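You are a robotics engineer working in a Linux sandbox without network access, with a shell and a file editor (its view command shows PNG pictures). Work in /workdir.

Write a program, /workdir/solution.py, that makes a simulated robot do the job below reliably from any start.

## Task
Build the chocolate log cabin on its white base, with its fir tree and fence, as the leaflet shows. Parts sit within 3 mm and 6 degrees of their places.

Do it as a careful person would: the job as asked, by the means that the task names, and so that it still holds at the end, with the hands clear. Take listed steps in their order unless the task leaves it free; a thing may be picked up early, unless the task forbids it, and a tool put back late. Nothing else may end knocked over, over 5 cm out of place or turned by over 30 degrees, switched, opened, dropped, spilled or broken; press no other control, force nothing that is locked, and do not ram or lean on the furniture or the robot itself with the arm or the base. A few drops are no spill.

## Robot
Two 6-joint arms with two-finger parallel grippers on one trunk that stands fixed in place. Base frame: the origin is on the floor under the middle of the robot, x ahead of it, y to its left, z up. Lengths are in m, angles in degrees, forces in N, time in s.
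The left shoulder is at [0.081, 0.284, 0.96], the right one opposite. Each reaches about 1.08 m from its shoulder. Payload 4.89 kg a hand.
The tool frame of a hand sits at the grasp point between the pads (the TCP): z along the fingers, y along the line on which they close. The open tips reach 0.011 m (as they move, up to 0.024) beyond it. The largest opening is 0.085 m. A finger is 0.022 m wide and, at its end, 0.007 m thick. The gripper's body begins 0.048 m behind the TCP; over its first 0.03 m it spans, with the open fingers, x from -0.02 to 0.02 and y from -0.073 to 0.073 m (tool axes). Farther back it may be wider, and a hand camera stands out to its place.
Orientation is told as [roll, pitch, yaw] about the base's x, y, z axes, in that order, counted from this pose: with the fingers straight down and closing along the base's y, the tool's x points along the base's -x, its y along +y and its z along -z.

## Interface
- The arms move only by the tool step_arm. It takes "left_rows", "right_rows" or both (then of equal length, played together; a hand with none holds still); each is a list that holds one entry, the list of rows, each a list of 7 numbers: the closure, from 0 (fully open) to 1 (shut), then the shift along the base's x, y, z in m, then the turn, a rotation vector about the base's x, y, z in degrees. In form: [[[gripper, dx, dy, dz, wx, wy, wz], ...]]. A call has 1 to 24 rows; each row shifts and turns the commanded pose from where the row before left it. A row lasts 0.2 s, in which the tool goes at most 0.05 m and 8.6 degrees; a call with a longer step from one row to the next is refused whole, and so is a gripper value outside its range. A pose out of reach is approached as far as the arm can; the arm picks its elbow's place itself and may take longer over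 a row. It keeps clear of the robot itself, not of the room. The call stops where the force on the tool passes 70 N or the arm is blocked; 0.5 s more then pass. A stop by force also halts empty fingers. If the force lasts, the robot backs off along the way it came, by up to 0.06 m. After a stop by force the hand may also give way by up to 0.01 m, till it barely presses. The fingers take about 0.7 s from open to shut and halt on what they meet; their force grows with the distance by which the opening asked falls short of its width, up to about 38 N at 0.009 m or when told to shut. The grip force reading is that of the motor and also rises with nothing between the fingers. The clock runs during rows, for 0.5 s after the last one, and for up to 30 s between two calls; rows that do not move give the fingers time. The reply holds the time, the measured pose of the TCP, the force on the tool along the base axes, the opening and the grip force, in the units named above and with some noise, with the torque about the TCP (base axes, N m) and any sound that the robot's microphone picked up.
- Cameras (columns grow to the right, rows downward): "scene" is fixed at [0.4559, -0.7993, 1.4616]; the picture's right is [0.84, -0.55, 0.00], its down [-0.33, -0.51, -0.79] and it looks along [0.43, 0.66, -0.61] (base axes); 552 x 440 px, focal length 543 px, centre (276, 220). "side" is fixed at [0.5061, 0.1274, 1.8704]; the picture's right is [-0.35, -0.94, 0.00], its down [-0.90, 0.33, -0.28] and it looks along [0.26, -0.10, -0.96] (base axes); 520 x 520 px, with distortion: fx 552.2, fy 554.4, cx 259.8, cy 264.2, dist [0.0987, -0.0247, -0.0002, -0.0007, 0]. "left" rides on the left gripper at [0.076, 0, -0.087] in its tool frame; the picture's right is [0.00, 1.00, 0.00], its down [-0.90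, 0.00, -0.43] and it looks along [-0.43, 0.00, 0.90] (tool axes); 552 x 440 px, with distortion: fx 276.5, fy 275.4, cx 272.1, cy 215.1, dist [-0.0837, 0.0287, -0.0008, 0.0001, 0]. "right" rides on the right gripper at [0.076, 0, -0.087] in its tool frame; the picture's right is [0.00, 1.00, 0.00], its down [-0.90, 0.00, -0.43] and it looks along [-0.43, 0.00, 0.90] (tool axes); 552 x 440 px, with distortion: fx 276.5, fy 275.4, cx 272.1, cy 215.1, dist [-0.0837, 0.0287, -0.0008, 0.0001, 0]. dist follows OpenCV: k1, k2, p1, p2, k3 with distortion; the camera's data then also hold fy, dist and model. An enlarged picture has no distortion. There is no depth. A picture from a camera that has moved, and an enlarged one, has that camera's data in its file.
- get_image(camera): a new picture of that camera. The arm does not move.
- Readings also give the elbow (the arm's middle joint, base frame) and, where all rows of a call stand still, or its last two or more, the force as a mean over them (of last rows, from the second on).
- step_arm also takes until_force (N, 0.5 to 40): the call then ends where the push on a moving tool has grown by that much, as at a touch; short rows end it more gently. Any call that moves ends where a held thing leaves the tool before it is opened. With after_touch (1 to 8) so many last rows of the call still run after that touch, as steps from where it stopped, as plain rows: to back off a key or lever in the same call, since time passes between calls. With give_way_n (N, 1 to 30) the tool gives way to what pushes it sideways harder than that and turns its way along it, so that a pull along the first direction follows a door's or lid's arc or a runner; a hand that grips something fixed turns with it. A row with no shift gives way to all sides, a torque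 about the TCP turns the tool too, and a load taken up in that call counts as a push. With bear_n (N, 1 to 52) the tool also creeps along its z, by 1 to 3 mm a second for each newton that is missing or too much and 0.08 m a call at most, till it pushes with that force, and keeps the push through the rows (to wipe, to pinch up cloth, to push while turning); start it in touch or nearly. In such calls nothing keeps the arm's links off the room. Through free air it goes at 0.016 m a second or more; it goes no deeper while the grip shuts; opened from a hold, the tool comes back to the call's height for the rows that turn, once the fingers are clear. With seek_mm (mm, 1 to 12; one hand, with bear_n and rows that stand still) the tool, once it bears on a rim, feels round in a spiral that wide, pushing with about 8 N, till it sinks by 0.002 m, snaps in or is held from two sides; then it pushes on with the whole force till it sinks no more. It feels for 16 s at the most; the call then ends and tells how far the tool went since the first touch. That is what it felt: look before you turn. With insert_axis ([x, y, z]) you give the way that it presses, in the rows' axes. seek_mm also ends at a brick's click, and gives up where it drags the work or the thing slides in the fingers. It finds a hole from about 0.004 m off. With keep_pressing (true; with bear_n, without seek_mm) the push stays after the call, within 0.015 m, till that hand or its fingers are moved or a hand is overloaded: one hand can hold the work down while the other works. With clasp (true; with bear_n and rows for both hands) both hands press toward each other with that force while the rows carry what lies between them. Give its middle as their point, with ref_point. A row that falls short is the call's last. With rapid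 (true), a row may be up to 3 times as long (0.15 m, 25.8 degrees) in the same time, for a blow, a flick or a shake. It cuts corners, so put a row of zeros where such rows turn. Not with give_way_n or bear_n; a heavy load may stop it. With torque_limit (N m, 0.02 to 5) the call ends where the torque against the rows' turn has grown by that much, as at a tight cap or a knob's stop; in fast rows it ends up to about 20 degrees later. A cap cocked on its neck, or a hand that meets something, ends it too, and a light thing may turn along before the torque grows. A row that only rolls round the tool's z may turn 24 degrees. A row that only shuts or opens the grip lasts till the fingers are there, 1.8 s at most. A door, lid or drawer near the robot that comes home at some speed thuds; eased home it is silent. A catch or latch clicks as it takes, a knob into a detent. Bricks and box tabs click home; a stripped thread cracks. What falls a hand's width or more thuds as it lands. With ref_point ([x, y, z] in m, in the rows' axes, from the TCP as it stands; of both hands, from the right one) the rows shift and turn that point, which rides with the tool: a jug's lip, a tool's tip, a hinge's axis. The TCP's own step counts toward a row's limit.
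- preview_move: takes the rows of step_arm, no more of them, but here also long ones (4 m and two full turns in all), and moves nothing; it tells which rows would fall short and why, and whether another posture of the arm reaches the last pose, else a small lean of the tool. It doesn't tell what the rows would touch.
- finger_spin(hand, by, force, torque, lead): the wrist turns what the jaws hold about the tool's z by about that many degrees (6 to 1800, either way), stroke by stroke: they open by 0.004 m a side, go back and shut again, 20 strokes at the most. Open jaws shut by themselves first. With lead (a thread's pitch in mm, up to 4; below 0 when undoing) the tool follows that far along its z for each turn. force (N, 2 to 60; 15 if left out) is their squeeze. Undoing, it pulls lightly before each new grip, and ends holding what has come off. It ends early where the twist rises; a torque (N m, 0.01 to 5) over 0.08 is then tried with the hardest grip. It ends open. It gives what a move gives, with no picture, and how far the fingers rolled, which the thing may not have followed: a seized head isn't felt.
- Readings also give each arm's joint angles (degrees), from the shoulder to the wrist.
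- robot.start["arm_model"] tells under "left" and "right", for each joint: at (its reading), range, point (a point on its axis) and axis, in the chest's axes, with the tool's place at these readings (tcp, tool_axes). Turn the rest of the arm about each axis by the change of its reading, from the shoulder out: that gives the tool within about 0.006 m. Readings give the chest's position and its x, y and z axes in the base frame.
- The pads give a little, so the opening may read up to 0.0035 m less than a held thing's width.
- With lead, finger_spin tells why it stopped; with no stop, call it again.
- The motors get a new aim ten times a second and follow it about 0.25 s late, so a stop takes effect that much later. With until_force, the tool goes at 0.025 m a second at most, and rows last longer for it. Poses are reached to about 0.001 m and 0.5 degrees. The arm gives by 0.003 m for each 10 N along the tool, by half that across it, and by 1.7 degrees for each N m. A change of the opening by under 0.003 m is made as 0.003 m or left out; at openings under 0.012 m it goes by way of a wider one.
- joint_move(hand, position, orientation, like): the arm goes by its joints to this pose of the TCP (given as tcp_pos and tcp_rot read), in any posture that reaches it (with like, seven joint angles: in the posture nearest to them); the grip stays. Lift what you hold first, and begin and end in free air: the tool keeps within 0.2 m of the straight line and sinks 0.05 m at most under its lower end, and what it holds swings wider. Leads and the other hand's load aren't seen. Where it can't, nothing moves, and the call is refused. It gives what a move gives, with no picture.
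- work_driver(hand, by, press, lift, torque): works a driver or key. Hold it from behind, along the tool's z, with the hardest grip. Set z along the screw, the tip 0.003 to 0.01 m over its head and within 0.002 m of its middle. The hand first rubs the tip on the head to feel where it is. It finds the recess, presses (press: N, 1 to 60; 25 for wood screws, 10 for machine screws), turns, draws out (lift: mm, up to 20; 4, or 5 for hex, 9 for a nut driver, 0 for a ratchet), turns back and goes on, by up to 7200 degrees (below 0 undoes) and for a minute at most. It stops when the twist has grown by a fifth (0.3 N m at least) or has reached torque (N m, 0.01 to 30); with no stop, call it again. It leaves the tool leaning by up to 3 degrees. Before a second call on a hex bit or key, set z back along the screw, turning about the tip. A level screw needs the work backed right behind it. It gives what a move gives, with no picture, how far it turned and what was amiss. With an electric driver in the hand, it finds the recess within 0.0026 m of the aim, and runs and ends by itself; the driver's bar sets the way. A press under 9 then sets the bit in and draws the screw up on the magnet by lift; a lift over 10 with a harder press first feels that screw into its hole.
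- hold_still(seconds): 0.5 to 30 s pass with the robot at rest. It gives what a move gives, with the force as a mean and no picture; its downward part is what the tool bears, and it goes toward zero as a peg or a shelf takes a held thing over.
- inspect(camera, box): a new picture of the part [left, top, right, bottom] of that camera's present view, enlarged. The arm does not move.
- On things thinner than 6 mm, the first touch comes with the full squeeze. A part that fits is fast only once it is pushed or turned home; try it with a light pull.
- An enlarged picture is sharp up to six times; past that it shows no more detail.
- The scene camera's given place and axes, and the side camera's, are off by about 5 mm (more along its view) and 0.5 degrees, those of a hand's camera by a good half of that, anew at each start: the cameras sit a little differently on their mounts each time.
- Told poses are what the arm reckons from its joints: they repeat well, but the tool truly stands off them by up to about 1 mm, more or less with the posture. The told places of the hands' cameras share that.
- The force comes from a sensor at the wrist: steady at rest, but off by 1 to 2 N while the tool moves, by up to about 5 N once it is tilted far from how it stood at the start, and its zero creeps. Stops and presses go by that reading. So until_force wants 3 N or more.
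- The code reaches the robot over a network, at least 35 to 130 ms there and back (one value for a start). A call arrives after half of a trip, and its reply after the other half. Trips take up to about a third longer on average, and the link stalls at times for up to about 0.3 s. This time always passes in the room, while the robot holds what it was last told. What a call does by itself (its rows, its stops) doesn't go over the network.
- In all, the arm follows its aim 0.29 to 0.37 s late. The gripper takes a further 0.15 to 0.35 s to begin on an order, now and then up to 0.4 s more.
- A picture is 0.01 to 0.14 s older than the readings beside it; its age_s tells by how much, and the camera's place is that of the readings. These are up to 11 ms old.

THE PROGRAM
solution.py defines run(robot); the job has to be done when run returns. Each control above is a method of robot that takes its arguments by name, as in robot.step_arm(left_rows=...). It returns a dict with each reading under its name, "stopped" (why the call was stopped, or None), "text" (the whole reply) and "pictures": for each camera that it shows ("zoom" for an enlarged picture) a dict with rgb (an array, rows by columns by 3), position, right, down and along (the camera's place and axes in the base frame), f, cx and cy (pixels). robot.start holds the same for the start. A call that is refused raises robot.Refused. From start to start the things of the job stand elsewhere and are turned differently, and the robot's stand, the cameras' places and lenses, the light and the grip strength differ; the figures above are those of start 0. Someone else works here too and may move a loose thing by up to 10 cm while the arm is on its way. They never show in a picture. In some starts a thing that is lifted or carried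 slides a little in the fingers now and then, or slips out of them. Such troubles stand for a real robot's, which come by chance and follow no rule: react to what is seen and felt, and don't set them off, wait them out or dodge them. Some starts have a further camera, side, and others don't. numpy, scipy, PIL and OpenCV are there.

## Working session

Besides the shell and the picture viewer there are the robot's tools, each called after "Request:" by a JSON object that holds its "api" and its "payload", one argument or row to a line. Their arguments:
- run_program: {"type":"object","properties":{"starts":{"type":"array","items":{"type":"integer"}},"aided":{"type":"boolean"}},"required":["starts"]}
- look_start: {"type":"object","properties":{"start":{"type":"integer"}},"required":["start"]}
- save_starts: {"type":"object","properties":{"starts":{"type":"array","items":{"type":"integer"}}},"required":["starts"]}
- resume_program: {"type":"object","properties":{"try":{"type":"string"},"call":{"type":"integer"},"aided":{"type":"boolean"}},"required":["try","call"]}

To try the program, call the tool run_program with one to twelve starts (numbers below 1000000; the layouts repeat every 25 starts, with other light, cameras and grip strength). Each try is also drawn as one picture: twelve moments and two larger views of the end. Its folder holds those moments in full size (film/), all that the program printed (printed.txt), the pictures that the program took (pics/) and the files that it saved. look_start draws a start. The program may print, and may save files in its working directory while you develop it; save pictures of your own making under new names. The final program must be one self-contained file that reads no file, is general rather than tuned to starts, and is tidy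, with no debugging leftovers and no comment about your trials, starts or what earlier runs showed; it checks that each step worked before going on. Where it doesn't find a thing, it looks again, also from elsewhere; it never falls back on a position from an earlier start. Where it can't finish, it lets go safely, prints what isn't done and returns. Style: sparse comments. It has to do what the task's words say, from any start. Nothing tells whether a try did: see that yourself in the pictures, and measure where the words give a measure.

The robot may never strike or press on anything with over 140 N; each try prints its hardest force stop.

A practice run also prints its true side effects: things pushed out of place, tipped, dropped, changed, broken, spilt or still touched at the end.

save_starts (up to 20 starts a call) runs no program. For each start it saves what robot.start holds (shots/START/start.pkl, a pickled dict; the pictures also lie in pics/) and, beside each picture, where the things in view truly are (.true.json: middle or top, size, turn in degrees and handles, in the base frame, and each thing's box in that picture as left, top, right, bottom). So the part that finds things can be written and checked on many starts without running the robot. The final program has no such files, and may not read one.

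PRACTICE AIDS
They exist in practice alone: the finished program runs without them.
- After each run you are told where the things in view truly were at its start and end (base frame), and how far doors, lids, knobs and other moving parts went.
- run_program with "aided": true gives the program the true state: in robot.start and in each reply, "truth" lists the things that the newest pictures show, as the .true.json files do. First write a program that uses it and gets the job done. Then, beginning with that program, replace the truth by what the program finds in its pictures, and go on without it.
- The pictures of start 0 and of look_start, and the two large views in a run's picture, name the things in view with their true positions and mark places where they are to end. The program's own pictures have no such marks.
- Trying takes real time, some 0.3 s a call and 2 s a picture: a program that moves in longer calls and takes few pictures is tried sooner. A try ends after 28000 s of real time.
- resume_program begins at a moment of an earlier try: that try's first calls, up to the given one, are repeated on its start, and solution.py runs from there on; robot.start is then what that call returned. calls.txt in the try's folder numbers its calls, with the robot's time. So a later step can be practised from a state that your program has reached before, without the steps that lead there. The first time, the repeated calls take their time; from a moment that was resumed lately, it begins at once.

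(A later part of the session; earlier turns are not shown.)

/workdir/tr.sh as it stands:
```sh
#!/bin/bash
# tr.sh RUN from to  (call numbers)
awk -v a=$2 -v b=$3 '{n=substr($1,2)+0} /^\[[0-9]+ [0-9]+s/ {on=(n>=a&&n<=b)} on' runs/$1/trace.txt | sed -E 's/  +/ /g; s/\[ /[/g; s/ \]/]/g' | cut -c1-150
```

```bash
cd /workdir && cat src/f_plan.py
```

```text
# ---------------------------------------------------------------- grasps and moves

PAD_WIDTH, PAD_LENGTH = 22.0, 37.0
PICK_GAP, RELEASE_GAP, SQUEEZE = 12.0, 8.0, 7.0
LEAST_ROOM, GOOD_ROOM = 1.3 * MM, 4 * MM
HOVER, BACK_OFF = 0.06, 0.08
SKEWS = -55, -44, -33, -22, -11, 11, 22, 33, 44, 55


class Grasps:
    """Every way to pinch a kind of part: the TCP's pose on it, the width, the spot pinched and a cost."""

    def __init__(self, kind):
        found = []
        ticks = np.arange(-round(kind.radius / MM) - 8, kind.radius / MM + 8)
        for axes, width, on_corners in kind.grips:
            origin = shift(*kind.middle) @ axes
            sheet = dots(ticks, ticks, 0)[:, [0, 2, 1]]
            inside = [kind.distance(apply(origin @ at(y=side * y), sheet)) < 0.01 * MM
                      for y in (width / 2 - (2.5 if on_corners else 0.3), width / 2 + 0.7) for side in (-1, 1)]
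            face, bulge = sheet[inside[0] & inside[1]], sheet[inside[2] | inside[3]]
            for pitch in range(0, 360, 9):
                tool = turn("y", pitch) @ DOWN
                tips, spots, costs = self.patches(face @ tool[:3, ::2] / MM, bulge @ tool[:3, ::2] / MM, kind.radius / MM / 15)
                spots = apply(origin @ tool, np.insert(spots, 1, 0, axis=1) * MM)
                costs = costs + (np.linalg.norm((spots - kind.centre)[:, :2], axis=1) / (12 * MM)) ** 2 + 10 * on_corners
                for spin in (0, 180):
                    poses = np.tile(origin @ tool @ turn("z", spin), (len(tips), 1, 1))
                    poses[:, :3, 3] = apply(origin @ tool, np.insert(tips - [0, tip_reach(width)], 1, 0, axis=1) * MM)
                    widths, ways, shaky = (np.full(len(tips), n) for n in (float(width), len(found), on_corners))
                    found.append((poses, widths, spots, costs, ways, shaky))
        self.poses, self.widths, self.spots, self.costs, self.ways, self.shaky = map(np.concatenate, zip(*found))

    @staticmethod
    def patches(face, bulge, step):
        """Places of the pad's tip on a face (mm, across and along the finger), the patches' middles and costs."""
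        across, along = np.arange(-15, 16) * step, np.arange(face[:, 1].min(), face[:, 1].max() + 16, 1.25)

        def covered(points, margin, weights=1.0):
            wide = abs(points[:, 0] - across[:, None]) < PAD_WIDTH / 2 + margin
            long = abs(along[:, None] - PAD_LENGTH / 2 - points[:, 1]) < PAD_LENGTH / 2 + margin
            return ((wide * weights) @ long.T).ravel()

        area = covered(face, 0) + 1e-9
        tips = np.array(list(itertools.product(across, along)))
        spots = np.column_stack([covered(face, 0, w) / area for w in face.T])
        spread = np.sqrt(np.maximum(covered(face, 0, (face ** 2).sum(1)) / area - (spots ** 2).sum(1), 1e-3))
        aside, depth = abs(tips - spots).T
        costs = 40 / spread + 300 / area + 12 / (1 + np.clip(np.minimum(PAD_WIDTH / 2 - aside, depth), 0, None))
        keep = (area > 15) & (depth < 16) & (covered(bulge, 2) == 0)
        return tips[keep], spots[keep], costs[keep]


grasps_of = functools.cache(Grasps)


@dataclasses.dataclass
class Move:
    """One carry: a part, the grasp on it and where it goes.

    `skew` is how far the shutting fingers turn it, `early` how far above its goal they let go.
    With `then`, the goal is in the air, where the other hand takes the part over for that carry.
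    """
    arm: Kinematics
    part: Thing
    grasp: int
    skew: float
    goal: np.ndarray
    cost: float
    early: float = 0.0
    then: "Move" = None


def pick_opening(width, skew):
    return min((width + 36 * abs(np.sin(skew * DEG))) / np.cos(skew * DEG) + PICK_GAP, FULL_OPENING)


class Holds:
    """The grasps by which an arm can take a part from a pose, or leave it there."""

    def __init__(self, scene, arm, part, pose, taking, skew=0, early=0.0, among=None):
        self.scene, self.arm, self.part, self.taking, self.skew, self.early = scene, arm, part, taking, skew, early
        self.pose = raised(pose, early)
        self.grasps = grasps_of(part.kind)
        which = np.flatnonzero(self.grasps.poses[:, :3, 2] @ pose[2, :3] < -0.55) if among is None else among
        self.costs = np.full(len(self.grasps.costs), np.inf)
        floor = Thing(part.kind, pose).bottom
        lift = TRUNK * MM if taking else part.kind.entry - early
        self.costs[which] = (strain(arm, self.tools(which), lift, self.grasps.widths[which], floor)
                             + abs(skew) / 2 + early / (1.5 * MM))
        if not taking and part.kind in IN_RACK and lean(pose) < 10:
            self.costs[self.grasps.shaky] = np.inf
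        self.crowding = functools.cache(self.crowding)

    def tools(self, which):
        tools, spots = self.pose @ self.grasps.poses[which], apply(self.pose, self.grasps.spots[which])
        tools[..., :3, 3] -= spots
        tools = turn("z", self.skew) @ tools
        tools[..., :3, 3] += spots
        return tools

    def crowding(self, k):
        """A cost for how near the hand comes to things on its way down and up; infinite if it is too near."""
        scene, arm, kind, T, width = self.scene, self.arm, self.part.kind, self.tools(k), self.grasps.widths[k]
        opening = pick_opening(width, self.skew) if self.taking else width + RELEASE_GAP
        itself, others = Thing(kind, self.pose), scene.things(self.part)
        spot = apply(self.pose, self.grasps.spots[k])

        def distances():
            yield scene.room(arm, T, opening, GOOD_ROOM, self.part, [itself])
            yield scene.room(arm, T, width, GOOD_ROOM, self.part)
            for share in np.linspace(0, 1, abs(self.skew) // 8 + 1)[1:]:
                yield Thing(kind, swivel(self.pose, spot, share * self.skew)).clearance(others, GOOD_ROOM)
            for height in 0.012, 0.025, 0.045, 0.07, 0.1:
                above = arm.drawn_in(raised(T, height))
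                yield scene.room(arm, above, opening, GOOD_ROOM, self.part, [itself])
                if gap(above, raised(T, height))[0] > MM / 2:
                    yield Thing(kind, above @ inv(self.grasps.poses[k])).clearance(others, GOOD_ROOM)

        room = GOOD_ROOM
        for distance in distances():
            room = min(room, distance)
            if room < LEAST_ROOM:
                return np.inf
        return 0.6 * ((GOOD_ROOM - room) / MM) ** 2

    def sifted(self, costs, also=()):
        """The grasps by rising cost, less those that plainly put a finger into something."""
        order, middle = ranked(costs), apply(self.pose, self.part.kind.middle)
        near = [t for t in self.scene.things(self.part) if np.linalg.norm(t.middle - middle) < t.kind.radius + 0.08]
        for first in range(0, len(order), 500):
            which = order[first:first + 500]
            tools = self.tools(which)
            points = np.array([finger_points(width) for width in self.grasps.widths[which]])
            for kind, pose in [*also, *near]:
                local = inv(pose) @ tools
                local = points @ local[:, :3, :3].transpose(0, 2, 1) + local[:, None, :3, 3]
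                hits = ((local > kind.low - MM) & (local < kind.high + MM)).all(2)
                hits[hits] = kind.distance(local[hits]) < MM
                which, tools, points = (column[~hits.any(1)] for column in (which, tools, points))
            yield from which

    def assorted(self):
        """The best grasp that has room for each way of turning the hand, and their costs."""
        costs, chosen = self.costs + self.grasps.costs, []
        for way in np.unique(self.grasps.ways[costs < np.inf]):
            tried = itertools.islice(self.sifted(np.where(self.grasps.ways == way, costs, np.inf)), 150)
            chosen += itertools.islice((k for k in tried if self.crowding(k) < np.inf), 1)
        return [(costs[k] + self.crowding(k), k) for k in chosen]


@functools.cache
def finger_points(width):
    a, t = width / 2 + RELEASE_GAP / 2, tip_reach(width)
    half = (box((-11, -4, 4, 11), [width / 2], [t]) + box((-11, 11), [a + 7], (t, t - 12, t - 24))
            + box((-14, 0, 14), [a + 31], [t - 44]) + box((-14, 14), [a + 7], [t - 38]))
    return np.vstack([half, np.multiply(half, [1, -1, 1])]) * MM


def strain(arm, tools, lift, widths, floor):
    """A cost for poses of the TCP: infinite where the arm can't lift a part from there or a finger passes below it."""
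    spare = np.minimum(arm.spare_reach(tools), arm.spare_reach(raised(tools, lift + 8 * MM))) / MM
    sideways, rolled, down = np.moveaxis(tools[..., 2, :3], -1, 0)
    sag = 4 + (PAD_WIDTH / 2 - 4) * abs(sideways) + ((widths + PICK_GAP) / 2 + 7) * abs(rolled) - (tip_reach(widths) - 4) * down
    tilt = np.arccos(np.clip(-down, -1, 1)) / DEG
    cost = (tilt / 25) ** 2 + 40 * abs(rolled) + 12 / np.maximum(spare, 1)
    return np.where((spare > 3) & (tilt < 57) & (tools[..., 2, 3] - sag * MM > floor + LEAST_ROOM), cost, np.inf)


def ranked(costs):
    finite = np.flatnonzero(costs < np.inf)
    return finite[np.argsort(costs[finite])]


def best_move(takes, leaves):
    """The cheapest carry from one of the first holds to one of the second, or None."""
    best, bound = None, np.inf
    pairs = [(t.grasps.costs + t.costs + l.costs, t, l) for t in takes for l in leaves if t.arm is l.arm]
    for costs, take, leave in sorted(pairs, key=lambda pair: pair[0].min()):
        for k in itertools.islice(leave.sifted(np.where(costs < bound, costs, np.inf)), 2500):
            if costs[k] > bound - 0.3:
                break
            cost = costs[k] + leave.crowding(k)
            if cost < bound and cost + take.crowding(k) < bound:
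                bound = cost + take.crowding(k)
                best = Move(take.arm, take.part, k, take.skew, raised(leave.pose, -leave.early), bound, leave.early)
    return best


def bare_spots(scene, part):
    """Spots of the table where a part could wait, with costs."""
    spots = np.array(box(*(np.arange(*ends, 0.025) for ends in zip(*WORK_AREA)), [scene.table]))
    room = np.min([kind.distance(apply(inv(T), spots + 5 * MM * UP)) for kind, T in scene.things(part)], axis=0)
    room = np.minimum(room, scene.inland(spots) + 0.01)
    return spots[room > 0.028], 0.25 / np.minimum(room[room > 0.028], 0.09)


def slots(scene, kind):
    """The part's pose in the rack, if it has one."""
    return [scene.fixtures[RACK].pose @ IN_RACK[kind]] if kind in IN_RACK and RACK in scene.fixtures else []


def steady_rests(part):
    """The ways a part may be left on the table: as it lies, or upright unless it needs the rack for that."""
    kind = part.kind
    return [rest for rest in kind.rests if (lean(rest) > 80 or kind not in IN_RACK)
            and max(rest[2, 2], abs(rest[2, :3] @ part.pose[2, :3])) > 0.97]


def best_detour(scene, firsts, seconds):
    """The carry by one of the first grasps to the resting place that best suits one of the second ones.

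    Both are lists of (cost, holds, grasp).
    """
    part = firsts[0][1].part
    kind, grasps = part.kind, grasps_of(part.kind)
    spots, costs = bare_spots(scene, part)
    symmetries = kind.symmetries if lean(part.pose) > 10 or part.pose[2, 2] < 0 else kind.symmetries[:1]
    turns = [turn("z", yaw) @ rest @ S for rest in steady_rests(part) for S in symmetries for yaw in range(0, 360, 20)]
    propped = [T @ S for T in slots(scene, kind) for S in kind.symmetries if part.upright]
    poses = np.array(propped + [shift(*spot) @ T for spot in spots for T in turns]).reshape(-1, 4, 4)
    costs = np.r_[np.full(len(propped), 3), np.repeat(costs, len(turns))] + 11 * (1 - abs(poses[:, 2, 2]))
    legs = [np.array([cost + strain(holds.arm, poses @ grasps.poses[k], TRUNK * MM, grasps.widths[k], scene.table)
                      for cost, holds, k in options]) for options in (firsts, seconds)]
    costs += legs[0].min(0) / 2 + legs[1].min(0)
    for n in ranked(costs)[:3000]:
        waiting = Thing(kind, poses[n])
        others = scene.things(part, scene.fixtures[RACK]) if n < len(propped) else scene.things(part)
        if waiting.clearance(others, 0.02) < 0.016 or scene.inland(waiting.bounds(0)).min() < -0.01:
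            continue
        found = [next(((holds, k) for _, holds, k in (options[j] for j in ranked(leg[:, n])[:4])
                       if Holds(scene, holds.arm, part, poses[n], True, among=[k]).crowding(k) < np.inf), None)
                 for options, leg in zip((firsts, seconds), legs)]
        if all(found):
            return Move(found[0][0].arm, part, found[0][1], found[0][0].skew, poses[n], costs[n])
    return None


def options(holds, count):
    """The cheapest grasps of the holds, no two alike."""
    best = {}
    for option in sorted(((cost, h, k) for h in holds for cost, k in h.assorted()), key=lambda option: option[0]):
        _, h, k = option
        best.setdefault((h.arm, h.part, h.grasps.ways[k]), option)
    return list(best.values())[:count]


def leaving(scene, arms, part, goals, glide=0.0):
    return [Holds(scene, arm, part, goal @ S, False, early=early)
            for arm in arms for goal in goals for S in part.kind.symmetries for early in {0, glide / 2, glide}]


def carry_toward(scene, arms, parts, leaves, detour_cost=99):
    """The first of one or two carries that bring one of the parts to where it is to be left, or None."""
    takes = [Holds(scene, arm, part, part.pose, True) for arm in arms for part in parts]
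    direct = best_move(takes, leaves)
    if direct and direct.cost < takes[0].grasps.costs.min() + detour_cost:
        return direct
    seconds = options(leaves, 30 if all(lean(part.pose) < 10 for part in parts) else 150)
    if not seconds or direct and direct.cost < seconds[0][0] + detour_cost:
        return direct
    takes += [Holds(scene, t.arm, t.part, t.pose, True, skew) for t in takes for skew in SKEWS
              if t.part.clearance(scene.things(t.part), 3 * MM) > 2 * MM]
    firsts = options(sorted(takes, key=lambda t: (t.costs + t.grasps.costs).min())[:8], 30)
    for part in dict.fromkeys(take.part for _, take, _ in firsts):
        detour = best_detour(scene, [first for first in firsts if first[1].part is part], seconds)
        if detour:
            return detour
    return direct


def open_places(scene, kind, rest):
    """Roomy places between the arms where a part could rest this way."""
    spots, costs = bare_spots(scene, None)
    waiting = (Thing(kind, shift(*spots[n]) @ turn("z", yaw) @ rest)
               for n in ranked(costs + 8 * np.linalg.norm(spots - [0.6, 0, TABLE], axis=1))
               for yaw in np.arange(0, kind.period(rest), 45))
    places = (t.pose for t in waiting if t.clearance(scene.things(), 0.02) > 0.016 and t.clearance([scene.base], 1) > 0.055)
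    return list(itertools.islice(places, round(kind.period(rest) / 45)))


def into_the_open(scene, arms, part, rest):
    return carry_toward(scene, arms, [part], leaving(scene, arms, part, open_places(scene, part.kind, rest)))


def stages(scene):
    """Points in the air between the arms, the lowest and the farthest from the table's edge first."""
    points = np.array(box(np.arange(0.62, 0.87, 0.06), np.arange(-0.18, 0.25, 0.06), scene.table + np.array([0.14, 0.2, 0.26])))
    return points[ranked(points[:, 2] + 0.15 * abs(points[:, 1]) - 1.5 * np.minimum(scene.inland(points), 0.08))]


def meeting(scene, arms, kind, grasps):
    """A pose of a part in the air at which the arms, each from its own side, can both take their grasps on it."""
    turns = np.array([frame(R, -R @ kind.middle) for R in Rotation.random(4000, 0).as_matrix()])
    costs = sum((turns @ G)[:, :3, 2] @ [-0.2, -0.7 * arm.side, 0.7] for arm, G in zip(arms, grasps))
    turns = turns[ranked(costs)[:300]]
    for point in stages(scene):
        poses = shift(*point) @ turns
        stands = [(arm, poses @ G @ shift(z=-back)) for arm, G in zip(arms, grasps) for back in (0, BACK_OFF)]
        for n in np.flatnonzero(np.min([arm.spare_reach(T) for arm, T in stands], axis=0) > 0.02)[:8]:
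            if (Thing(kind, poses[n]).clearance(scene.things(), 0.05) > 0.04
                    and all(scene.roomy(arm, T[n]) for arm, T in stands)):
                return poses[n]
    return None


def by_both_hands(scene, arms, part, leaves):
    """The carry by which one hand brings a part up to the other, which can leave it by one of the holds; or None."""
    kind, grasps, pairs = part.kind, grasps_of(part.kind), []

    def hands(k, T=np.eye(4)):
        return [Thing(gripper_shape(round(opening))[0], T @ grasps.poses[k])
                for opening in (grasps.widths[k], pick_opening(grasps.widths[k], 0))]

    for cost, take, k in options([Holds(scene, arm, part, part.pose, True) for arm in arms], 24):
        apart = np.arccos(np.clip(grasps.poses[:, :3, 2] @ grasps.poses[k, :3, 2], -1, 1)) / DEG
        seconds = [(leave.costs + grasps.costs + ((apart - 95) / 15) ** 2, leave) for leave in leaves if leave.arm is not take.arm]
        for costs, leave in sorted(seconds, key=lambda second: second[0].min())[:4]:
            fitting = (j for j in itertools.islice(leave.sifted(costs, hands(k, leave.pose)), 150)
                       if all(hand.clearance(hands(k), 0.01) > GOOD_ROOM for hand in hands(j)) and leave.crowding(j) < np.inf)
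            pairs += [(cost + costs[j] + leave.crowding(j), take, k, leave, j) for j in itertools.islice(fitting, 1)]
    for cost, take, k, leave, j in sorted(pairs, key=lambda pair: pair[0]):
        pose = meeting(scene, (take.arm, leave.arm), kind, grasps.poses[[k, j]])
        if pose is not None:
            then = Move(leave.arm, part, j, 0, raised(leave.pose, -leave.early), cost, leave.early)
            return Move(take.arm, part, k, 0, pose, cost, then=then)
    return None


def righting(scene, arms, part, leaves):
    """The next carry that brings a fallen part nearer to being left by one of the holds, or None."""
    kind, takes = part.kind, [Holds(scene, arm, part, part.pose, True) for arm in arms]
    upright = slots(scene, kind) if kind in IN_RACK else open_places(scene, kind, kind.rests[0])
    upright = leaving(scene, arms, part, upright)
    lying = max(kind.rests, key=lambda rest: max(rest[2] @ S @ [*part.pose[2, :3], 0] for S in kind.symmetries))
    return (best_move(takes, leaves) or best_move(takes, upright)
            or by_both_hands(scene, arms, part, upright + leaves * (kind in IN_RACK))
            or carry_toward(scene, arms, [part], leaves) or carry_toward(scene, arms, [part], upright)
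            or into_the_open(scene, arms, part, lying))


def plan(scene, arms, parts, place, detour_cost):
    """The next carry that brings one of the parts toward the place, or None."""
    leaves = leaving(scene, arms, parts[0], [place], parts[0].kind.glide)
    upright = [part for part in parts if part.upright]
    return (upright and carry_toward(scene, arms, upright, leaves, detour_cost)
            or next(filter(None, (righting(scene, arms, part, leaves) for part in parts if not part.upright)), None))


def best_drag(scene, arms, part):
    """How shut fingers that bear on a part can draw it into the open: the arm, its pose and the way; or None."""
    kind, others, centre = part.kind, scene.things(part), apply(part.pose, part.kind.centre)
    tight = min(part.clearance(others, MM), 0) - 1.5 * MM

    def outlook(way):
        rooms = [Thing(kind, shift(*way * share) @ part.pose).clearance(others, 0.02) for share in (0.15, 0.3, 0.6, 1)]
        far = np.linalg.norm((centre + way)[:2] - [0.75, 0])
        inland = min(scene.inland(part.bounds(0) + way).min(), 0)
        return 0.2 * far - rooms[-1] - inland if min(rooms) > tight else np.inf

    def bearing(T):
        stages = (raised(T, height) for height in np.arange(kind.radius + 0.03, -0.01, -MM))
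        return next((T for T in stages if Thing(gripper_shape(0)[0], T).clearance([part], MM) < MM), None)

    ways = [turn("z", yaw)[:3, 0] * length for yaw in range(0, 360, 20) for length in (0.03, 0.05)]
    ways = [ways[n] for n in ranked(np.array([outlook(way) for way in ways]))[:8]]
    for tilt, arm, yaw in itertools.product((0, 25, 45), sorted(arms, key=lambda arm: arm.side * centre[1]), (0, 90, 45, -45)):
        slant = turn("z", heading(centre - arm.shoulder)) @ turn("y", -tilt) @ turn("z", yaw)
        tool = bearing(shift(*centre) @ slant @ DOWN @ at(z=-tip_reach(0)))
        for way in ways if tool is not None else []:
            sink = (tool @ at(z=tip_reach(0)))[2, 3] - part.bottom - 0.012 * (1 + np.sin(tilt * DEG))
            poses = [raised(shift(*way * share) @ tool, height)
                     for share in (0, 0.3, 0.6, 1) for height in (0.02, 0, -share * max(sink, 0))]
            if all(arm.spare_reach(T) > 5 * MM and scene.room(arm, T, 0, GOOD_ROOM, part) > 2 * MM for T in poses):
                return arm, tool, way
    return None


def showing(scene, arm, viewer):
    """A pose in which an arm holds its load before bare table, and two poses from which the other looks at it."""
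    found = []
    for point in stages(scene):
        T = shift(*point) @ DOWN
        load = Thing(arm.load.kind, T @ arm.load.pose)
        poses = [viewer.facing(shift(*point - 0.03 * UP) @ turn("z", yaw) @ turn("x", 55 * viewer.side), 0.34) for yaw in (-28, 28)]
        if load.clearance(scene.things(), 0.06) > 0.05 and scene.roomy(arm, T) and all(scene.roomy(viewer, V) for V in poses):
            clutter = 0
            for V in poses:
                eye = (V @ viewer.camera)[:3, 3]
                rays = np.vstack([load.bounds(0.015), apply(load.pose, load.kind.dark_points[::5])]) - eye
                behind = eye + rays * (scene.table - eye[2]) / rays[:, 2:]
                clutter += np.any([kind.hides(apply(inv(P), eye), apply(inv(P), behind)) for kind, P in scene.dark_things()], 0).mean()
            found.append((clutter + len(found) / 100, T, poses))
    return min(found, key=lambda entry: entry[0], default=(0, None, []))[1:]


def can_finish(scene, arms, way):
    """Whether, with the base shifted this way, each place is in reach of an arm that could bring its part there."""
    future = Scene()
    future.table, future.ground = scene.table, scene.ground
    future.fixtures = {**scene.fixtures, BASE: Thing(BASE, shift(*way) @ scene.base.pose)}
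    for step, (kind, _) in enumerate(STEPS):
        part = Thing(kind, future.place(step))
        bearers = [nearest_arm(arms, T[:3, 3]) for T in slots(scene, kind)] or arms
        leaves = (Holds(future, arm, part, part.pose @ S, False, early=kind.glide)
                  for arm in bearers for S in kind.symmetries)
        if not any(best_move([holds], [holds]) for holds in leaves):
            return False
        future.built[step] = part
    return True


def ways_nearer(scene, arms, fixture, lengths):
    """Shifts of a fixture toward the arm that works at the rack, each with the parts that would have to make way."""
    toward = nearest_arm(arms, scene.fixtures.get(RACK, fixture).middle).shoulder - fixture.middle
    others = [t for t in scene.things(fixture) if t.clearance([fixture], 0.01) > MM]
    for length, yaw in itertools.product(lengths, (0, -20, 20, -40, 40)):
        way = turn("z", heading(toward) + yaw)[:3, 0] * length
        stages = [Thing(fixture.kind, shift(*way * k / 4) @ fixture.pose) for k in range(1, 5)]
        blockers = [t for t in others if t.clearance(stages, 0.01) < 6 * MM]
        if all(t in scene.loose and t.kind not in IN_RACK for t in blockers):
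            yield way, blockers


def nearest_arm(arms, spot):
    return min(arms, key=lambda arm: np.linalg.norm(spot - arm.shoulder))
```

```bash
cd /workdir && cat src/g_build.py
```

```text
# ---------------------------------------------------------------- the job

TILES = {"right": [(0.72, -0.58), (0.97, -0.58), (0.97, -0.3), (0.97, -0.03), (0.72, -0.03), (0.72, -0.3)],
         "left": [(0.72, 0.5), (0.99, 0.5), (0.99, 0.24), (0.72, 0.24)]}
SLIDES = np.arange(-2, 38, 0.5) * MM
NUDGES = (0, 0), (0, 0), (0, 0), (1, 1), (-1, -1), (1, -1), (-1, 1)
MOST_TRIES = 14


class GiveUp(Exception):
    pass


class Setback(Exception):
    """Things aren't as believed around the spot that this carries."""


class Builder:
    def __init__(self, robot):
        self.arms = [Arm(robot, name) for name in HANDS]
        self.scene = Scene()
        self.fallen, self.dragged = set(), set()

    # moving about

    def other(self, arm):
        return self.arms[arm is self.arms[0]]

    def travel(self, arm, goal):
        other = self.other(arm)
        return (other.parked or self.go(other, other.home)) and self.go(arm, goal)

    def go(self, arm, goal):
        other = self.other(arm)
        also = [] if other.parked else other.body(other.pose, other.opening) + ([other.held] if other.load else [])
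        for _ in range(2):
            way = self.scene.route(arm, goal, also, 0.016, arm.sag) or self.scene.route(arm, goal, also, 2 * MM)
            if way and self.carry(arm, way):
                return True
            trace("  NOT ARRIVED", bool(way), twist(inv(goal) @ arm.pose) / UNITS, arm.force)
            self.lift(arm, 0.02)
        return False

    def carry(self, arm, poses, **options):
        """Follows the poses and makes sure that what the hand held is still in it."""
        arrived = arm.follow(poses, **options)
        if arm.load and not arm.keeps_hold():
            trace("  SLIPPED", arm.held.middle / MM, arm.opening, arm.grip_force)
            self.lose_track(arm)
        return arrived

    def lose_track(self, arm):
        lost, arm.load = arm.held, None
        self.fallen.add(lost.kind)
        raise Setback(lost.middle)

    def lift(self, arm, height):
        self.carry(arm, arm.column(arm.aim, max(height, 0))[1:], pace=0.008 if arm.load else 0.015)

    # looking

    def sweep(self):
        views = []
        for arm in self.arms:
            for x, y in TILES[arm.name]:
                slant = turn("y", -18 * (x > 0.9)) @ turn("x", -15 * arm.side * (abs(y) > 0.4))
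                points = np.array(box(span(x, 0.38), span(y, 0.42), [TABLE]))
                views += [(arm, view) for view in self.look(arm, [arm.facing(shift(x, y, TABLE) @ slant, 0.42)], points)]
        return views

    def look(self, arm, poses, points):
        views = []
        for T in poses:
            if self.travel(arm, T):
                if arm.closure and not arm.load:
                    arm.open_to(FULL_OPENING)
                views.append(arm.picture(points))
        return views

    def look_around(self, points, distance, count, arm=None):
        arm = arm or nearest_arm(self.arms, points.mean(0))
        return self.look(arm, self.scene.viewpoints(arm, points.mean(0), distance, count), points)

    def calibrate(self, arm):
        base = self.scene.base
        base_views, finger_views = self.look_around(base.bounds(0.015), 0.29, 7, arm), []
        if not self.travel(arm, arm.facing(shift(0.8, arm.shoulder[1], TABLE), 0.36)):
            return False
        for opening in 85, 42:
            arm.open_to(opening)
            view = arm.picture(Thing(pad_shape(opening), arm.pose).bounds(5 * MM))
            view.blockers = []
            finger_views.append((view, arm.pose, arm.opening))
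        pose = arm.calibrate(base_views, base.pose, finger_views)
        if pose is not None:
            base.pose, self.scene.table = pose, pose[2, 3]
        return pose is not None

    def survey(self):
        scene, waiting = self.scene, self.arms[::-1]
        for _ in range(4):
            seen = self.sweep()
            views = [view for _, view in seen]
            for shape in BASE, LEAFLET:
                scene.find_fixture(shape, views)
            while BASE in scene.fixtures and waiting and self.calibrate(waiting[0]):
                waiting.pop(0)
            if not waiting:
                for arm, view in seen:
                    view.pose = view.told @ arm.mount
                for shape in LEAFLET, RACK:
                    scene.find_fixture(shape, views)
                scene.find_parts(views)
                scene.note_ground()
                return
        raise GiveUp("the base was not found")

    def examine(self, spot, reach):
        low, high = spot[:2] - reach, spot[:2] + reach
        views = self.look_around(np.array(box(*zip(low, high), [TABLE + 0.04])), 0.32, 5)
        self.scene.revise(views, (low - 0.03, high + 0.03), self.fallen)

    def review(self, spot):
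        """Looks at the surroundings of a spot, and over the whole table if a part is still missing."""
        scene = self.scene
        for arm in self.arms:
            if arm.aim[2, 3] < TABLE + 0.2:
                self.lift(arm, 0.04)
        self.examine(spot, 0.15)
        if scene.missing():
            trace("SEARCH", [kind.name for kind in scene.missing()])
            views = [view for _, view in self.sweep()]
            scene.revise(views, WORK_AREA, self.fallen)
            self.fallen |= set(scene.missing())
            for lead in scene.leads(views, spot)[:3]:
                if scene.missing():
                    trace("LEAD", lead / MM)
                    self.examine(lead, 0.08)

    def study(self, part):
        """Settles from close by which way a part lies."""
        views = self.look_around(part.bounds(0.02), 0.27, 3)
        slack = TUMBLED if part.kind in self.fallen else LYING
        found = [self.scene.judge(views, part.kind, T, slack, 4 * MM, part)
                 for T in (part.pose, *part.kind.doubles(part.pose))]
        merit, seen = max(found, key=lambda entry: entry[0])
        trace("  study", part.kind.name, np.array([f[0] * 100 for f in found]), seen.middle / MM, seen.pose[2, :3])
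        if merit < 0.45:
            self.scene.loose.remove(part)
            raise Setback(part.middle)
        part.pose = by_its_peg(views, seen.pose) if part.kind is ROOF else seen.pose
        part.doubtful = False

    # taking and leaving

    def refit(self, arm, part, reach):
        merit, seen = self.scene.judge([arm.picture(part.bounds(0.015))], *part, reach=reach, but=part)
        trace("  refit", merit, twist(inv(part.pose) @ seen.pose) / UNITS)
        if merit > 0.38:
            part.pose = seen.pose
        return merit > 0.38

    def grip(self, move, sighted=True):
        """Shuts the fingers on the part of a move; returns its pose in the hand."""
        arm, part, grasps = move.arm, move.part, grasps_of(move.part.kind)
        grasp, width = grasps.poses[move.grasp], grasps.widths[move.grasp]

        def tool():
            return swivel(part.pose @ grasp, apply(part.pose, grasps.spots[move.grasp]), move.skew)

        if not self.travel(arm, arm.column(tool(), HOVER)[-1]):
            raise Setback(part.middle)
        arm.open_to(pick_opening(width, move.skew))
        if sighted and not self.refit(arm, part, 6 * MM):
            self.scene.loose.remove(part)
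            raise Setback(part.middle)
        arm.follow(arm.column(tool(), HOVER)[::-1], pace=0.02, until_force=5)
        trace("  down", twist(inv(tool()) @ arm.pose) / UNITS, arm.force)
        if gap(arm.pose, tool())[0] > 3 * MM:
            raise Setback(part.middle)
        if sighted:
            self.refit(arm, part, 3 * MM)
        arm.settle(tool(), 0.6 * MM)
        arm.open_to(width - SQUEEZE)
        off = twist(inv(grasp) @ inv(part.pose) @ arm.pose) * [1, 0, 1, 0, 1, 0] * (move.skew == 0)
        trace("  shut", arm.opening - width, arm.grip_force, arm.force, off / UNITS)
        if not arm.pinches(width):
            arm.open_to(pick_opening(width, move.skew))
            raise Setback(part.middle)
        return inv(grasp @ motion(off))

    def take(self, move):
        arm = move.arm
        arm.load = Thing(move.part.kind, self.grip(move))
        arm.load_width = arm.opening
        self.scene.loose.remove(move.part)
        self.lift(arm, 0.025)

    def sight_load(self, arm):
        """Notes how far the held part has slid down; False if the hand's camera shows that it has moved otherwise."""
        (kind, T), view = arm.held, arm.picture(arm.held.bounds(0.012), bare=True)
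        scores = np.array([edge_match(view, kind, raised(T, -slide), T[2, :3]) for slide in SLIDES])
        slide = SLIDES[scores.argmax()]
        trace("  load", slide / MM, scores.max(), scores[abs(SLIDES - slide) > 3 * MM].max(), arm.opening)
        if abs(slide) < 1.2 * MM:
            return scores.max() > 0.25
        if scores.max() < max(0.4, scores[abs(SLIDES - slide) > 3 * MM].max() + 0.12) or not 0 < slide < 9.2 * MM:
            return False
        arm.load.pose = inv(arm.pose) @ raised(T, -slide)
        return True

    def measure_load(self, arm):
        """Shows the held part to the other hand's camera to find how it sits in the fingers; False if that fails."""
        viewer, views = self.other(arm), []
        stage, poses = showing(self.scene, arm, viewer)
        for T in poses if poses and self.travel(arm, stage) else []:
            if self.go(viewer, T):
                views.append(viewer.picture(apply(arm.pose, box((-0.07, 0.07), [0], (-0.02, 0.1)))))
        knuckles = Thing(Shape([box((-15, 15), span(0, arm.opening + 20), (-40, 0))]), arm.pose)
        pads = Fit(views, pad_shape(arm.opening), arm.pose, (1, 1, 1, 0.05, 0.05, 0.05), 3 * MM, [arm.held, knuckles])
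        trace("  pads", pads.score, pads.count, twist(inv(arm.pose) @ pads.pose)[:3] / MM)
        for view in views:
            view.blockers.append(arm.hand)
            if pads.score > 0.25:
                view.pose = arm.pose @ inv(pads.pose) @ view.pose
        tips = arm.pose @ at(z=17)
        guesses = [tips @ turn("y", pitch) @ at(z=down) @ inv(tips) @ arm.held.pose
                   for pitch in range(-150, 151, 15) for down in range(0, 36, 7)]
        fit = best_fit(views, arm.load.kind, guesses, (6, 0.2, 6, 0.1, 10, 0.1), 7 * MM, about=tips)
        trace("  MEASURE", fit.score, fit.count, twist(inv(tips) @ fit.pose @ inv(arm.held.pose) @ tips) / UNITS)
        found = fit.score > (0.16 if max(np.divide(gap(fit.pose, arm.held.pose), TOLERANCE)) < 1 else 0.22)
        if found:
            arm.load.pose = inv(arm.pose) @ fit.pose
        return found

    def hand_over(self, move):
        """Passes the held part to the other hand; False if the first one still has it."""
        giver, taker, grasps = move.arm, move.then.arm, grasps_of(move.part.kind)
        grasp, width = grasps.poses[move.then.grasp], grasps.widths[move.then.grasp]
        known = self.sight_load(giver) or self.measure_load(giver)
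        if not (known and self.travel(giver, move.goal @ inv(giver.load.pose)) and self.sight_load(giver)):
            return False
        tool = giver.held.pose @ grasp
        taker.open_to(pick_opening(width, 0))
        if not self.go(taker, tool @ shift(z=-BACK_OFF)):
            return False
        if taker.follow([tool], pace=0.02, until_force=5):
            taker.open_to(width - SQUEEZE)
        trace("  HANDOVER", twist(inv(tool) @ taker.pose) / UNITS, taker.opening - width, taker.force)
        if taker.pinches(width):
            taker.load, taker.load_width = Thing(move.part.kind, inv(grasp)), taker.opening
            giver.load = None
        free = giver if taker.load else taker
        free.open_to(pick_opening(giver.opening if taker.load else width, 0))
        free.follow([free.aim @ shift(z=-BACK_OFF)], pace=0.01)
        return free is giver

    def lower(self, arm, goal, early):
        """Lowers the held part onto its goal; returns how far above that it came to rest."""
        tool, free = goal @ inv(arm.load.pose), arm.force[2]
        trace("  above", twist(inv(goal) @ arm.held.pose) / UNITS, arm.force)
        self.carry(arm, [raised(tool, early or -2.5 * MM)], pace=0.003, until_force=4 + 2 * (arm.load.kind in IN_RACK))
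        trace("  touch", twist(inv(goal) @ arm.held.pose) / UNITS, arm.force)
        height = arm.pose[2, 3] - tool[2, 3]
        if arm.force[2] - free > 3:
            arm.follow([raised(arm.pose, 0.8 * MM)])
        return height

    def let_go(self, arm):
        arm.open_to(arm.opening + RELEASE_GAP)
        arm.load = None
        self.lift(arm, HOVER)

    def deliver(self, move):
        """Leaves the held part at the goal of a move; False, and still holding it, if it wouldn't go there."""
        arm, scene, kind = move.arm, self.scene, move.part.kind
        step = next((s for s in scene.steps_left() if STEPS[s][0] is kind and kind.miss(move.goal, scene.place(s))[0] < MM), None)
        touched = [t for t in scene.fixtures.values() if Thing(kind, move.goal).clearance([t], 0.01) < 3 * MM]
        fixture = next(iter(touched), None) if step is None else scene.base
        local = inv(fixture.pose) @ move.goal if fixture else None
        entry, glide = (TRUNK * MM, 0 if fixture else 4 * MM) if step is None else (kind.entry, kind.glide)

        def goal():
            return fixture.pose @ local if fixture else move.goal

        def above(height):
            return arm.drawn_in(raised(goal() @ inv(arm.load.pose), entry + height))

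        def feasible():
            low, high = (raised(goal() @ inv(arm.load.pose), height) for height in (move.early, entry + 2 * MM))
            return (min(map(arm.spare_reach, (low, high))) > 2 * MM
                    and scene.room(arm, low, arm.opening + RELEASE_GAP, MM) > -MM)

        def approach():
            return feasible() and self.travel(arm, above(0.015 + arm.sag))

        for attempt, nudge in enumerate(NUDGES):
            if not (attempt or approach()):
                return False
            if not self.sight_load(arm) or attempt == 2:
                if not (self.measure_load(arm) and approach()):
                    return False
                self.sight_load(arm)
            if fixture and not scene.refit_fixture(fixture, [arm.picture(fixture.bounds(5 * MM))]):
                scene.find_fixture(fixture.kind, self.look_around(fixture.bounds(0.1), 0.42, 3, arm))
                if not approach():
                    return False
                continue
            if (feasible() and arm.settle(at(*nudge) @ above(2 * MM))
                    and self.lower(arm, at(*nudge) @ goal(), move.early) < glide + 2 * MM):
                self.let_go(arm)
                if step is None:
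                    scene.loose.append(Thing(kind, goal(), lean(goal()) > 10))
                else:
                    self.check_seat(arm, step)
                return True
            self.lift(arm, above(0.02)[2, 3] - arm.aim[2, 3])
        return False

    def check_seat(self, arm, step):
        scene = self.scene
        part = scene.built[step] = Thing(STEPS[step][0], scene.place(step))
        views = [arm.picture(part.bounds(0.012)), arm.picture(scene.base.bounds(5 * MM))]
        if not (scene.refit_fixture(scene.base, views) and scene.sits(views[:1], step, part)):
            raise Setback(part.middle)

    def put_aside(self, move):
        arm, poses = move.arm, grasps_of(move.part.kind).poses
        grasp = np.argmin((((arm.load.pose @ poses - np.eye(4)) * [1, 1, 1, 50]) ** 2).sum((1, 2)))
        holds = Holds(self.scene, arm, move.part, move.part.pose, False, among=[grasp])
        aside = best_detour(self.scene, *[[(0, holds, grasp)]] * 2)
        if not (aside and self.deliver(aside)):
            self.lay_down(arm)

    def lay_down(self, arm):
        """Leaves the held part on bare table, however it hangs in the fingers."""
        spots, costs = bare_spots(self.scene, None)
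        poses = (shift(*spots[n] + 0.17 * UP) @ DOWN
                 for n in ranked(costs + 8 * np.linalg.norm(spots - [0.75, 0, TABLE], axis=1)))
        any(self.travel(arm, T) for T in itertools.islice((T for T in poses if self.scene.roomy(arm, T)), 3))
        trace("  LAY DOWN", arm.pose[:3, 3] / MM)
        self.carry(arm, [raised(arm.aim, self.scene.table + 0.028 - arm.aim[2, 3])], pace=0.005, until_force=4)
        self.fallen.add(arm.load.kind)
        self.let_go(arm)
        raise Setback(arm.pose[:3, 3])

    def transfer(self, move):
        trace("MOVE", move.part.kind.name, move.arm.name, move.cost, move.skew, move.early / MM, move.part.middle / MM, "to", move.goal[:3, 3] / MM, move.goal[2, :3], lean(move.goal @ grasps_of(move.part.kind).poses[move.grasp]), grasps_of(move.part.kind).widths[move.grasp])
        self.take(move)
        if move.then and not self.hand_over(move):
            self.lay_down(move.arm)
        move = move.then or move
        if not self.deliver(move):
            self.put_aside(move)
            raise Setback(move.goal[:3, 3])

    # bringing things into reach

    def slide(self, fixture, handle, ways):
        """Drags a fixture one of the ways, or first takes a part out of that way; False if neither can be done."""
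        scene = self.scene
        way, blockers = next(iter(ways), (None, None))
        if way is None:
            return False
        if blockers:
            move = into_the_open(scene, self.arms, blockers[0], blockers[0].kind.rests[0])
            if move:
                self.transfer(move)
            return bool(move)
        around = Scene()
        around.loose = scene.things(fixture)
        holds = [Holds(around, arm, handle, handle.pose, True) for arm in self.arms]
        move = best_move(holds, holds)
        if not move:
            return False
        self.grip(move, sighted=handle in scene.loose)
        start = move.arm.pose
        move.arm.follow([shift(*way) @ move.arm.aim], pace=0.004, until_force=30)
        trace("DRAGGED", way / MM, move.arm.force)
        for thing in [thing for thing in scene.things() if thing.clearance([fixture], MM) < 0]:
            thing.pose = move.arm.pose @ inv(start) @ thing.pose
        self.dragged.add(fixture)
        move.arm.follow([move.arm.pose])
        self.let_go(move.arm)
        self.review(fixture.middle)
        return True

    def dislodge(self, part):
        """Gets a part out of an awkward place by any grasp, or else by bearing on it; False if neither can be done."""
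        scene, takes = self.scene, [Holds(self.scene, arm, part, part.pose, True) for arm in self.arms]
        move = not part.upright and best_move(takes, takes)
        if move:
            trace("LIFT OUT", part.kind.name)
            self.take(move)
            self.lay_down(move.arm)
        slotted = part.clearance(scene.fixtures.values(), MM) < -3 * MM
        arm, tool, way = not slotted and best_drag(scene, self.arms, part) or (None,) * 3
        if not (arm and self.travel(arm, arm.column(tool, HOVER)[-1])):
            return False
        arm.open_to(0)
        arm.follow(arm.column(raised(tool, 6 * MM), HOVER)[::-1], pace=0.02, until_force=4)
        arm.follow([raised(arm.aim, -0.015)], pace=0.003, until_force=4)
        trace("DRAW OUT", part.kind.name, way / MM, twist(inv(tool) @ arm.pose) / UNITS, arm.force)
        arm.follow([shift(*way) @ arm.aim], pace=0.003, bear_n=6)
        trace("  drawn", (arm.pose - tool)[:3, 3] / MM, arm.force)
        arm.aim = arm.pose
        scene.loose.remove(part)
        self.fallen.add(part.kind)
        self.review(part.middle + way)
        return True

    def draw_base_nearer(self):
        scene, doubt = self.scene, np.array([4 * MM, 0, 0])
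        if len(scene.built) > 2 or can_finish(scene, self.arms, doubt):
            return False
        sill = Thing(SHORT_LOG, scene.base.pose @ at(CABIN[0] + HALF_LONG, CABIN[1], SLAB, 90) @ SHORT_LOG.rests[0])
        ways = ways_nearer(scene, self.arms, scene.base, (0.025, 0.035, 0.045, 0.07, 0.1))
        return self.slide(scene.base, sill, (way for way in ways if can_finish(scene, self.arms, way[0] + 2 * doubt)))

    def draw_rack_nearer(self):
        rack = self.scene.fixtures.get(RACK)
        if not rack or rack in self.dragged:
            return False
        fences = [part for part in self.scene.loose if part.kind is FENCE and part.clearance([rack], MM) < 0]
        ways = sorted(ways_nearer(self.scene, self.arms, rack, (0.042, 0.032, 0.022)), key=lambda way: len(way[1]))
        return bool(fences) and self.slide(rack, fences[0], ways)

    # the whole

    def advance(self, step, tries):
        scene, kind = self.scene, STEPS[step][0]
        if self.draw_base_nearer():
            return
        parts = [part for part in scene.loose if part.kind is kind]
        if not parts:
            if tries > 4:
                raise GiveUp("no %s was found" % kind.name)
            raise Setback(scene.base.middle)
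        in_the_way = [part for part in parts if part.clearance([scene.base, *scene.built.values()], 0.01) < 3 * MM]
        for part in parts:
            if part.doubtful:
                self.study(part)
        move = (in_the_way and plan(scene, self.arms, in_the_way, scene.place(step), 11 * tries)
                or plan(scene, self.arms, parts, scene.place(step), 11 * tries))
        if move:
            self.transfer(move)
        elif not (any(map(self.dislodge, parts)) or kind in IN_RACK and self.draw_rack_nearer()):
            raise GiveUp("no arm can bring the %s to its place" % kind.name)

    def build(self):
        scene, tries = self.scene, collections.Counter()
        self.survey()
        while scene.steps_left():
            step = scene.steps_left()[0]
            tries[step] += 1
            if tries[step] > MOST_TRIES:
                raise GiveUp("the %s would not go to its place" % STEPS[step][0].name)
            try:
                self.advance(step, tries[step])
            except Setback as setback:
                trace("SETBACK", setback.args[0] / MM)
                self.review(*setback.args)
            if not scene.steps_left():
                self.review(scene.base.middle)

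    def withdraw(self):
        for arm in sorted(self.arms, key=lambda arm: arm.load is None):
            if arm.load:
                with contextlib.suppress(Setback):
                    self.lay_down(arm)
            self.go(arm, arm.home)


def run(robot):
    builder = Builder(robot)
    try:
        builder.build()
    except (GiveUp, robot.Refused) as reason:
        left = collections.Counter(STEPS[step][0].name for step in builder.scene.steps_left())
        print("Not finished: %s. Not in place: %s." % (reason, ", ".join("%d x %s" % item[::-1] for item in left.items())))
    builder.withdraw()
```

```bash
cd /workdir && ./tr.sh 019_start24 270 440 | cut -c1-200 | head -90
```

```text
[273 404s p89] shut 0.15 26.4 [0. 0.4 0.1] [0.73 0. -0.03 0. 0.15 0.]
[276 410s p90] load 0.0 0.7 0.4 12.0
[277 410s p91] fixture 0.75 635 [0.05 -0.02 -0.11 0. 0. -0.01]
[281 414s p91] above [0.39 0.29 11.41 -0.1 0.35 -0.43] [0.2 0. -0.4]
[282 416s p91] touch [-0.07 -0.01 -1.08 0.1 -0.15 0.07] [0. 0.2 1.]
[286 420s p93] fixture 0.72 940 [0.2 0.18 0.19 0. 0.03 0.]
[286 420s p93] sits 10 [0.41 0.42 0.94 0.17] 1 259 [-0.21 0.25 -1.24 0.51 -0.09 -0.25]
[286 420s p93] SETBACK [753.65 4.33 761.1]
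[298 441s p98] fixture 0.65 3961 [-0.13 -0.34 -0.3 0.11 0.2 0.04]
[298 441s p98] fixture 0.48 566 [-0.5 -0.5 0.34 0.09 -0.27 -0.37]
[298 441s p98] sits 11 [0.14 0.15 0.68 0.21] 5 1399 [-0.08 0.47 0.12 -1.08 -1.55 0.89]
[298 441s p98] SEARCH ['gable']
[320 468s p108] fixture 0.59 2590 [0.26 -0.3 -1.24 0.34 0.33 0.09]
[320 468s p108] fixture 0.44 1541 [0.81 -0.04 0.44 0.5 -0.22 0.15]
[320 468s p108] LEAD [786.53 13.59]
[331 492s p113] fixture 0.56 2723 [-0.11 0.22 0.9 0.04 -0.02 -0.11]
[331 492s p113] sits 11 [0.11 0.11 0.65 0.38] 5 1414 [0.99 0.51 -1. 0.28 1.11 1.49]
[331 492s p113] SETBACK [753.24 4.27 760.46]
[342 509s p118] fixture 0.55 3990 [-0.24 0.16 -0.37 0.17 0.07 0.03]
[342 509s p118] fixture 0.46 565 [-0.23 -0.09 -0.29 0.05 -0.12 -0.]
[342 509s p118] sits 11 [0.13 0.14 0.68 0.14] 5 1396 [-0.17 0.4 0.63 -0.3 -1.97 1.]
[342 509s p118] SEARCH ['gable']
[363 534s p128] fixture 0.58 2611 [0.53 -0.75 0.04 0.29 0.04 -0.01]
[363 534s p128] fixture 0.47 1541 [0.13 0.53 -0.95 0.46 -0.69 0.1]
[363 534s p128] LEAD [786.51 15.18]
[374 558s p133] fixture 0.44 2694 [-0.63 0.45 0.33 -0.01 0.06 -0.06]
[374 558s p133] sits 11 [0.09 0.1 0.65 0.19] 5 1430 [1.4 0.53 -0.43 -1.19 0.18 1.63]
[374 558s p133] LEAD [774.14 56.]
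[384 573s p138] fixture 0.5 2679 [0.18 0.45 0.65 0.58 -0.04 -0.01]
[384 573s p138] sits 11 [0.14 0.14 0.62 0.29] 5 1386 [-0.06 0.59 1.19 -0.02 0.57 -0.97]
[384 573s p138] LEAD [542.3 242.02]
[394 587s p143] SETBACK [753.53 4.45 761.11]
[404 603s p148] fixture 0.62 3966 [0.24 -0.24 -0.38 0.08 0.09 0.08]
[404 603s p148] fixture 0.46 573 [-1.36 -0.49 1.28 0.2 -0.26 -0.19]
[404 603s p148] sits 11 [0.13 0.14 0.68 0.15] 5 1399 [0.04 -0.4 -1.16 -2.91 -0.23 0.55]
[404 603s p148] SEARCH ['gable']
[425 630s p158] fixture 0.51 2609 [-0.11 -0.24 -0.33 0.04 0.01 0.06]
[425 630s p158] fixture 0.42 1531 [0.93 0.4 0.06 0.67 -0.58 -0.01]
[425 630s p158] found gable 0.43 [1034.51 399.89 763.87] 20.06 [0. 0. 1.]
[432 649s p161] study gable [63.52] [1043.41 400.26 762.63] [-0. 0.01 1.]
[432 649s p161] MOVE gable left 9.04 0 0.0 [1043.41 400.26 762.63] to [770.36 -6.93 824.79] [0. 0. 1.] 18.0 11.85
[435 655s p162] refit 0.64 [0.13 0.71 1.21 -0.13 -0.18 -0.07]
[436 658s p162] down [0.39 -0.06 -0.15 -0.23 0.06 0.05] [-0.7 0.5 0.9]
[437 658s p163] refit 0.58 [0.54 -0.16 -0.22 -0.04 -0.07 0.01]
[440 663s p163] shut 0.15 26.8 [-1.1 0.8 0.9] [-0.24 0. 0.56 0. 0.03 -0.]
```

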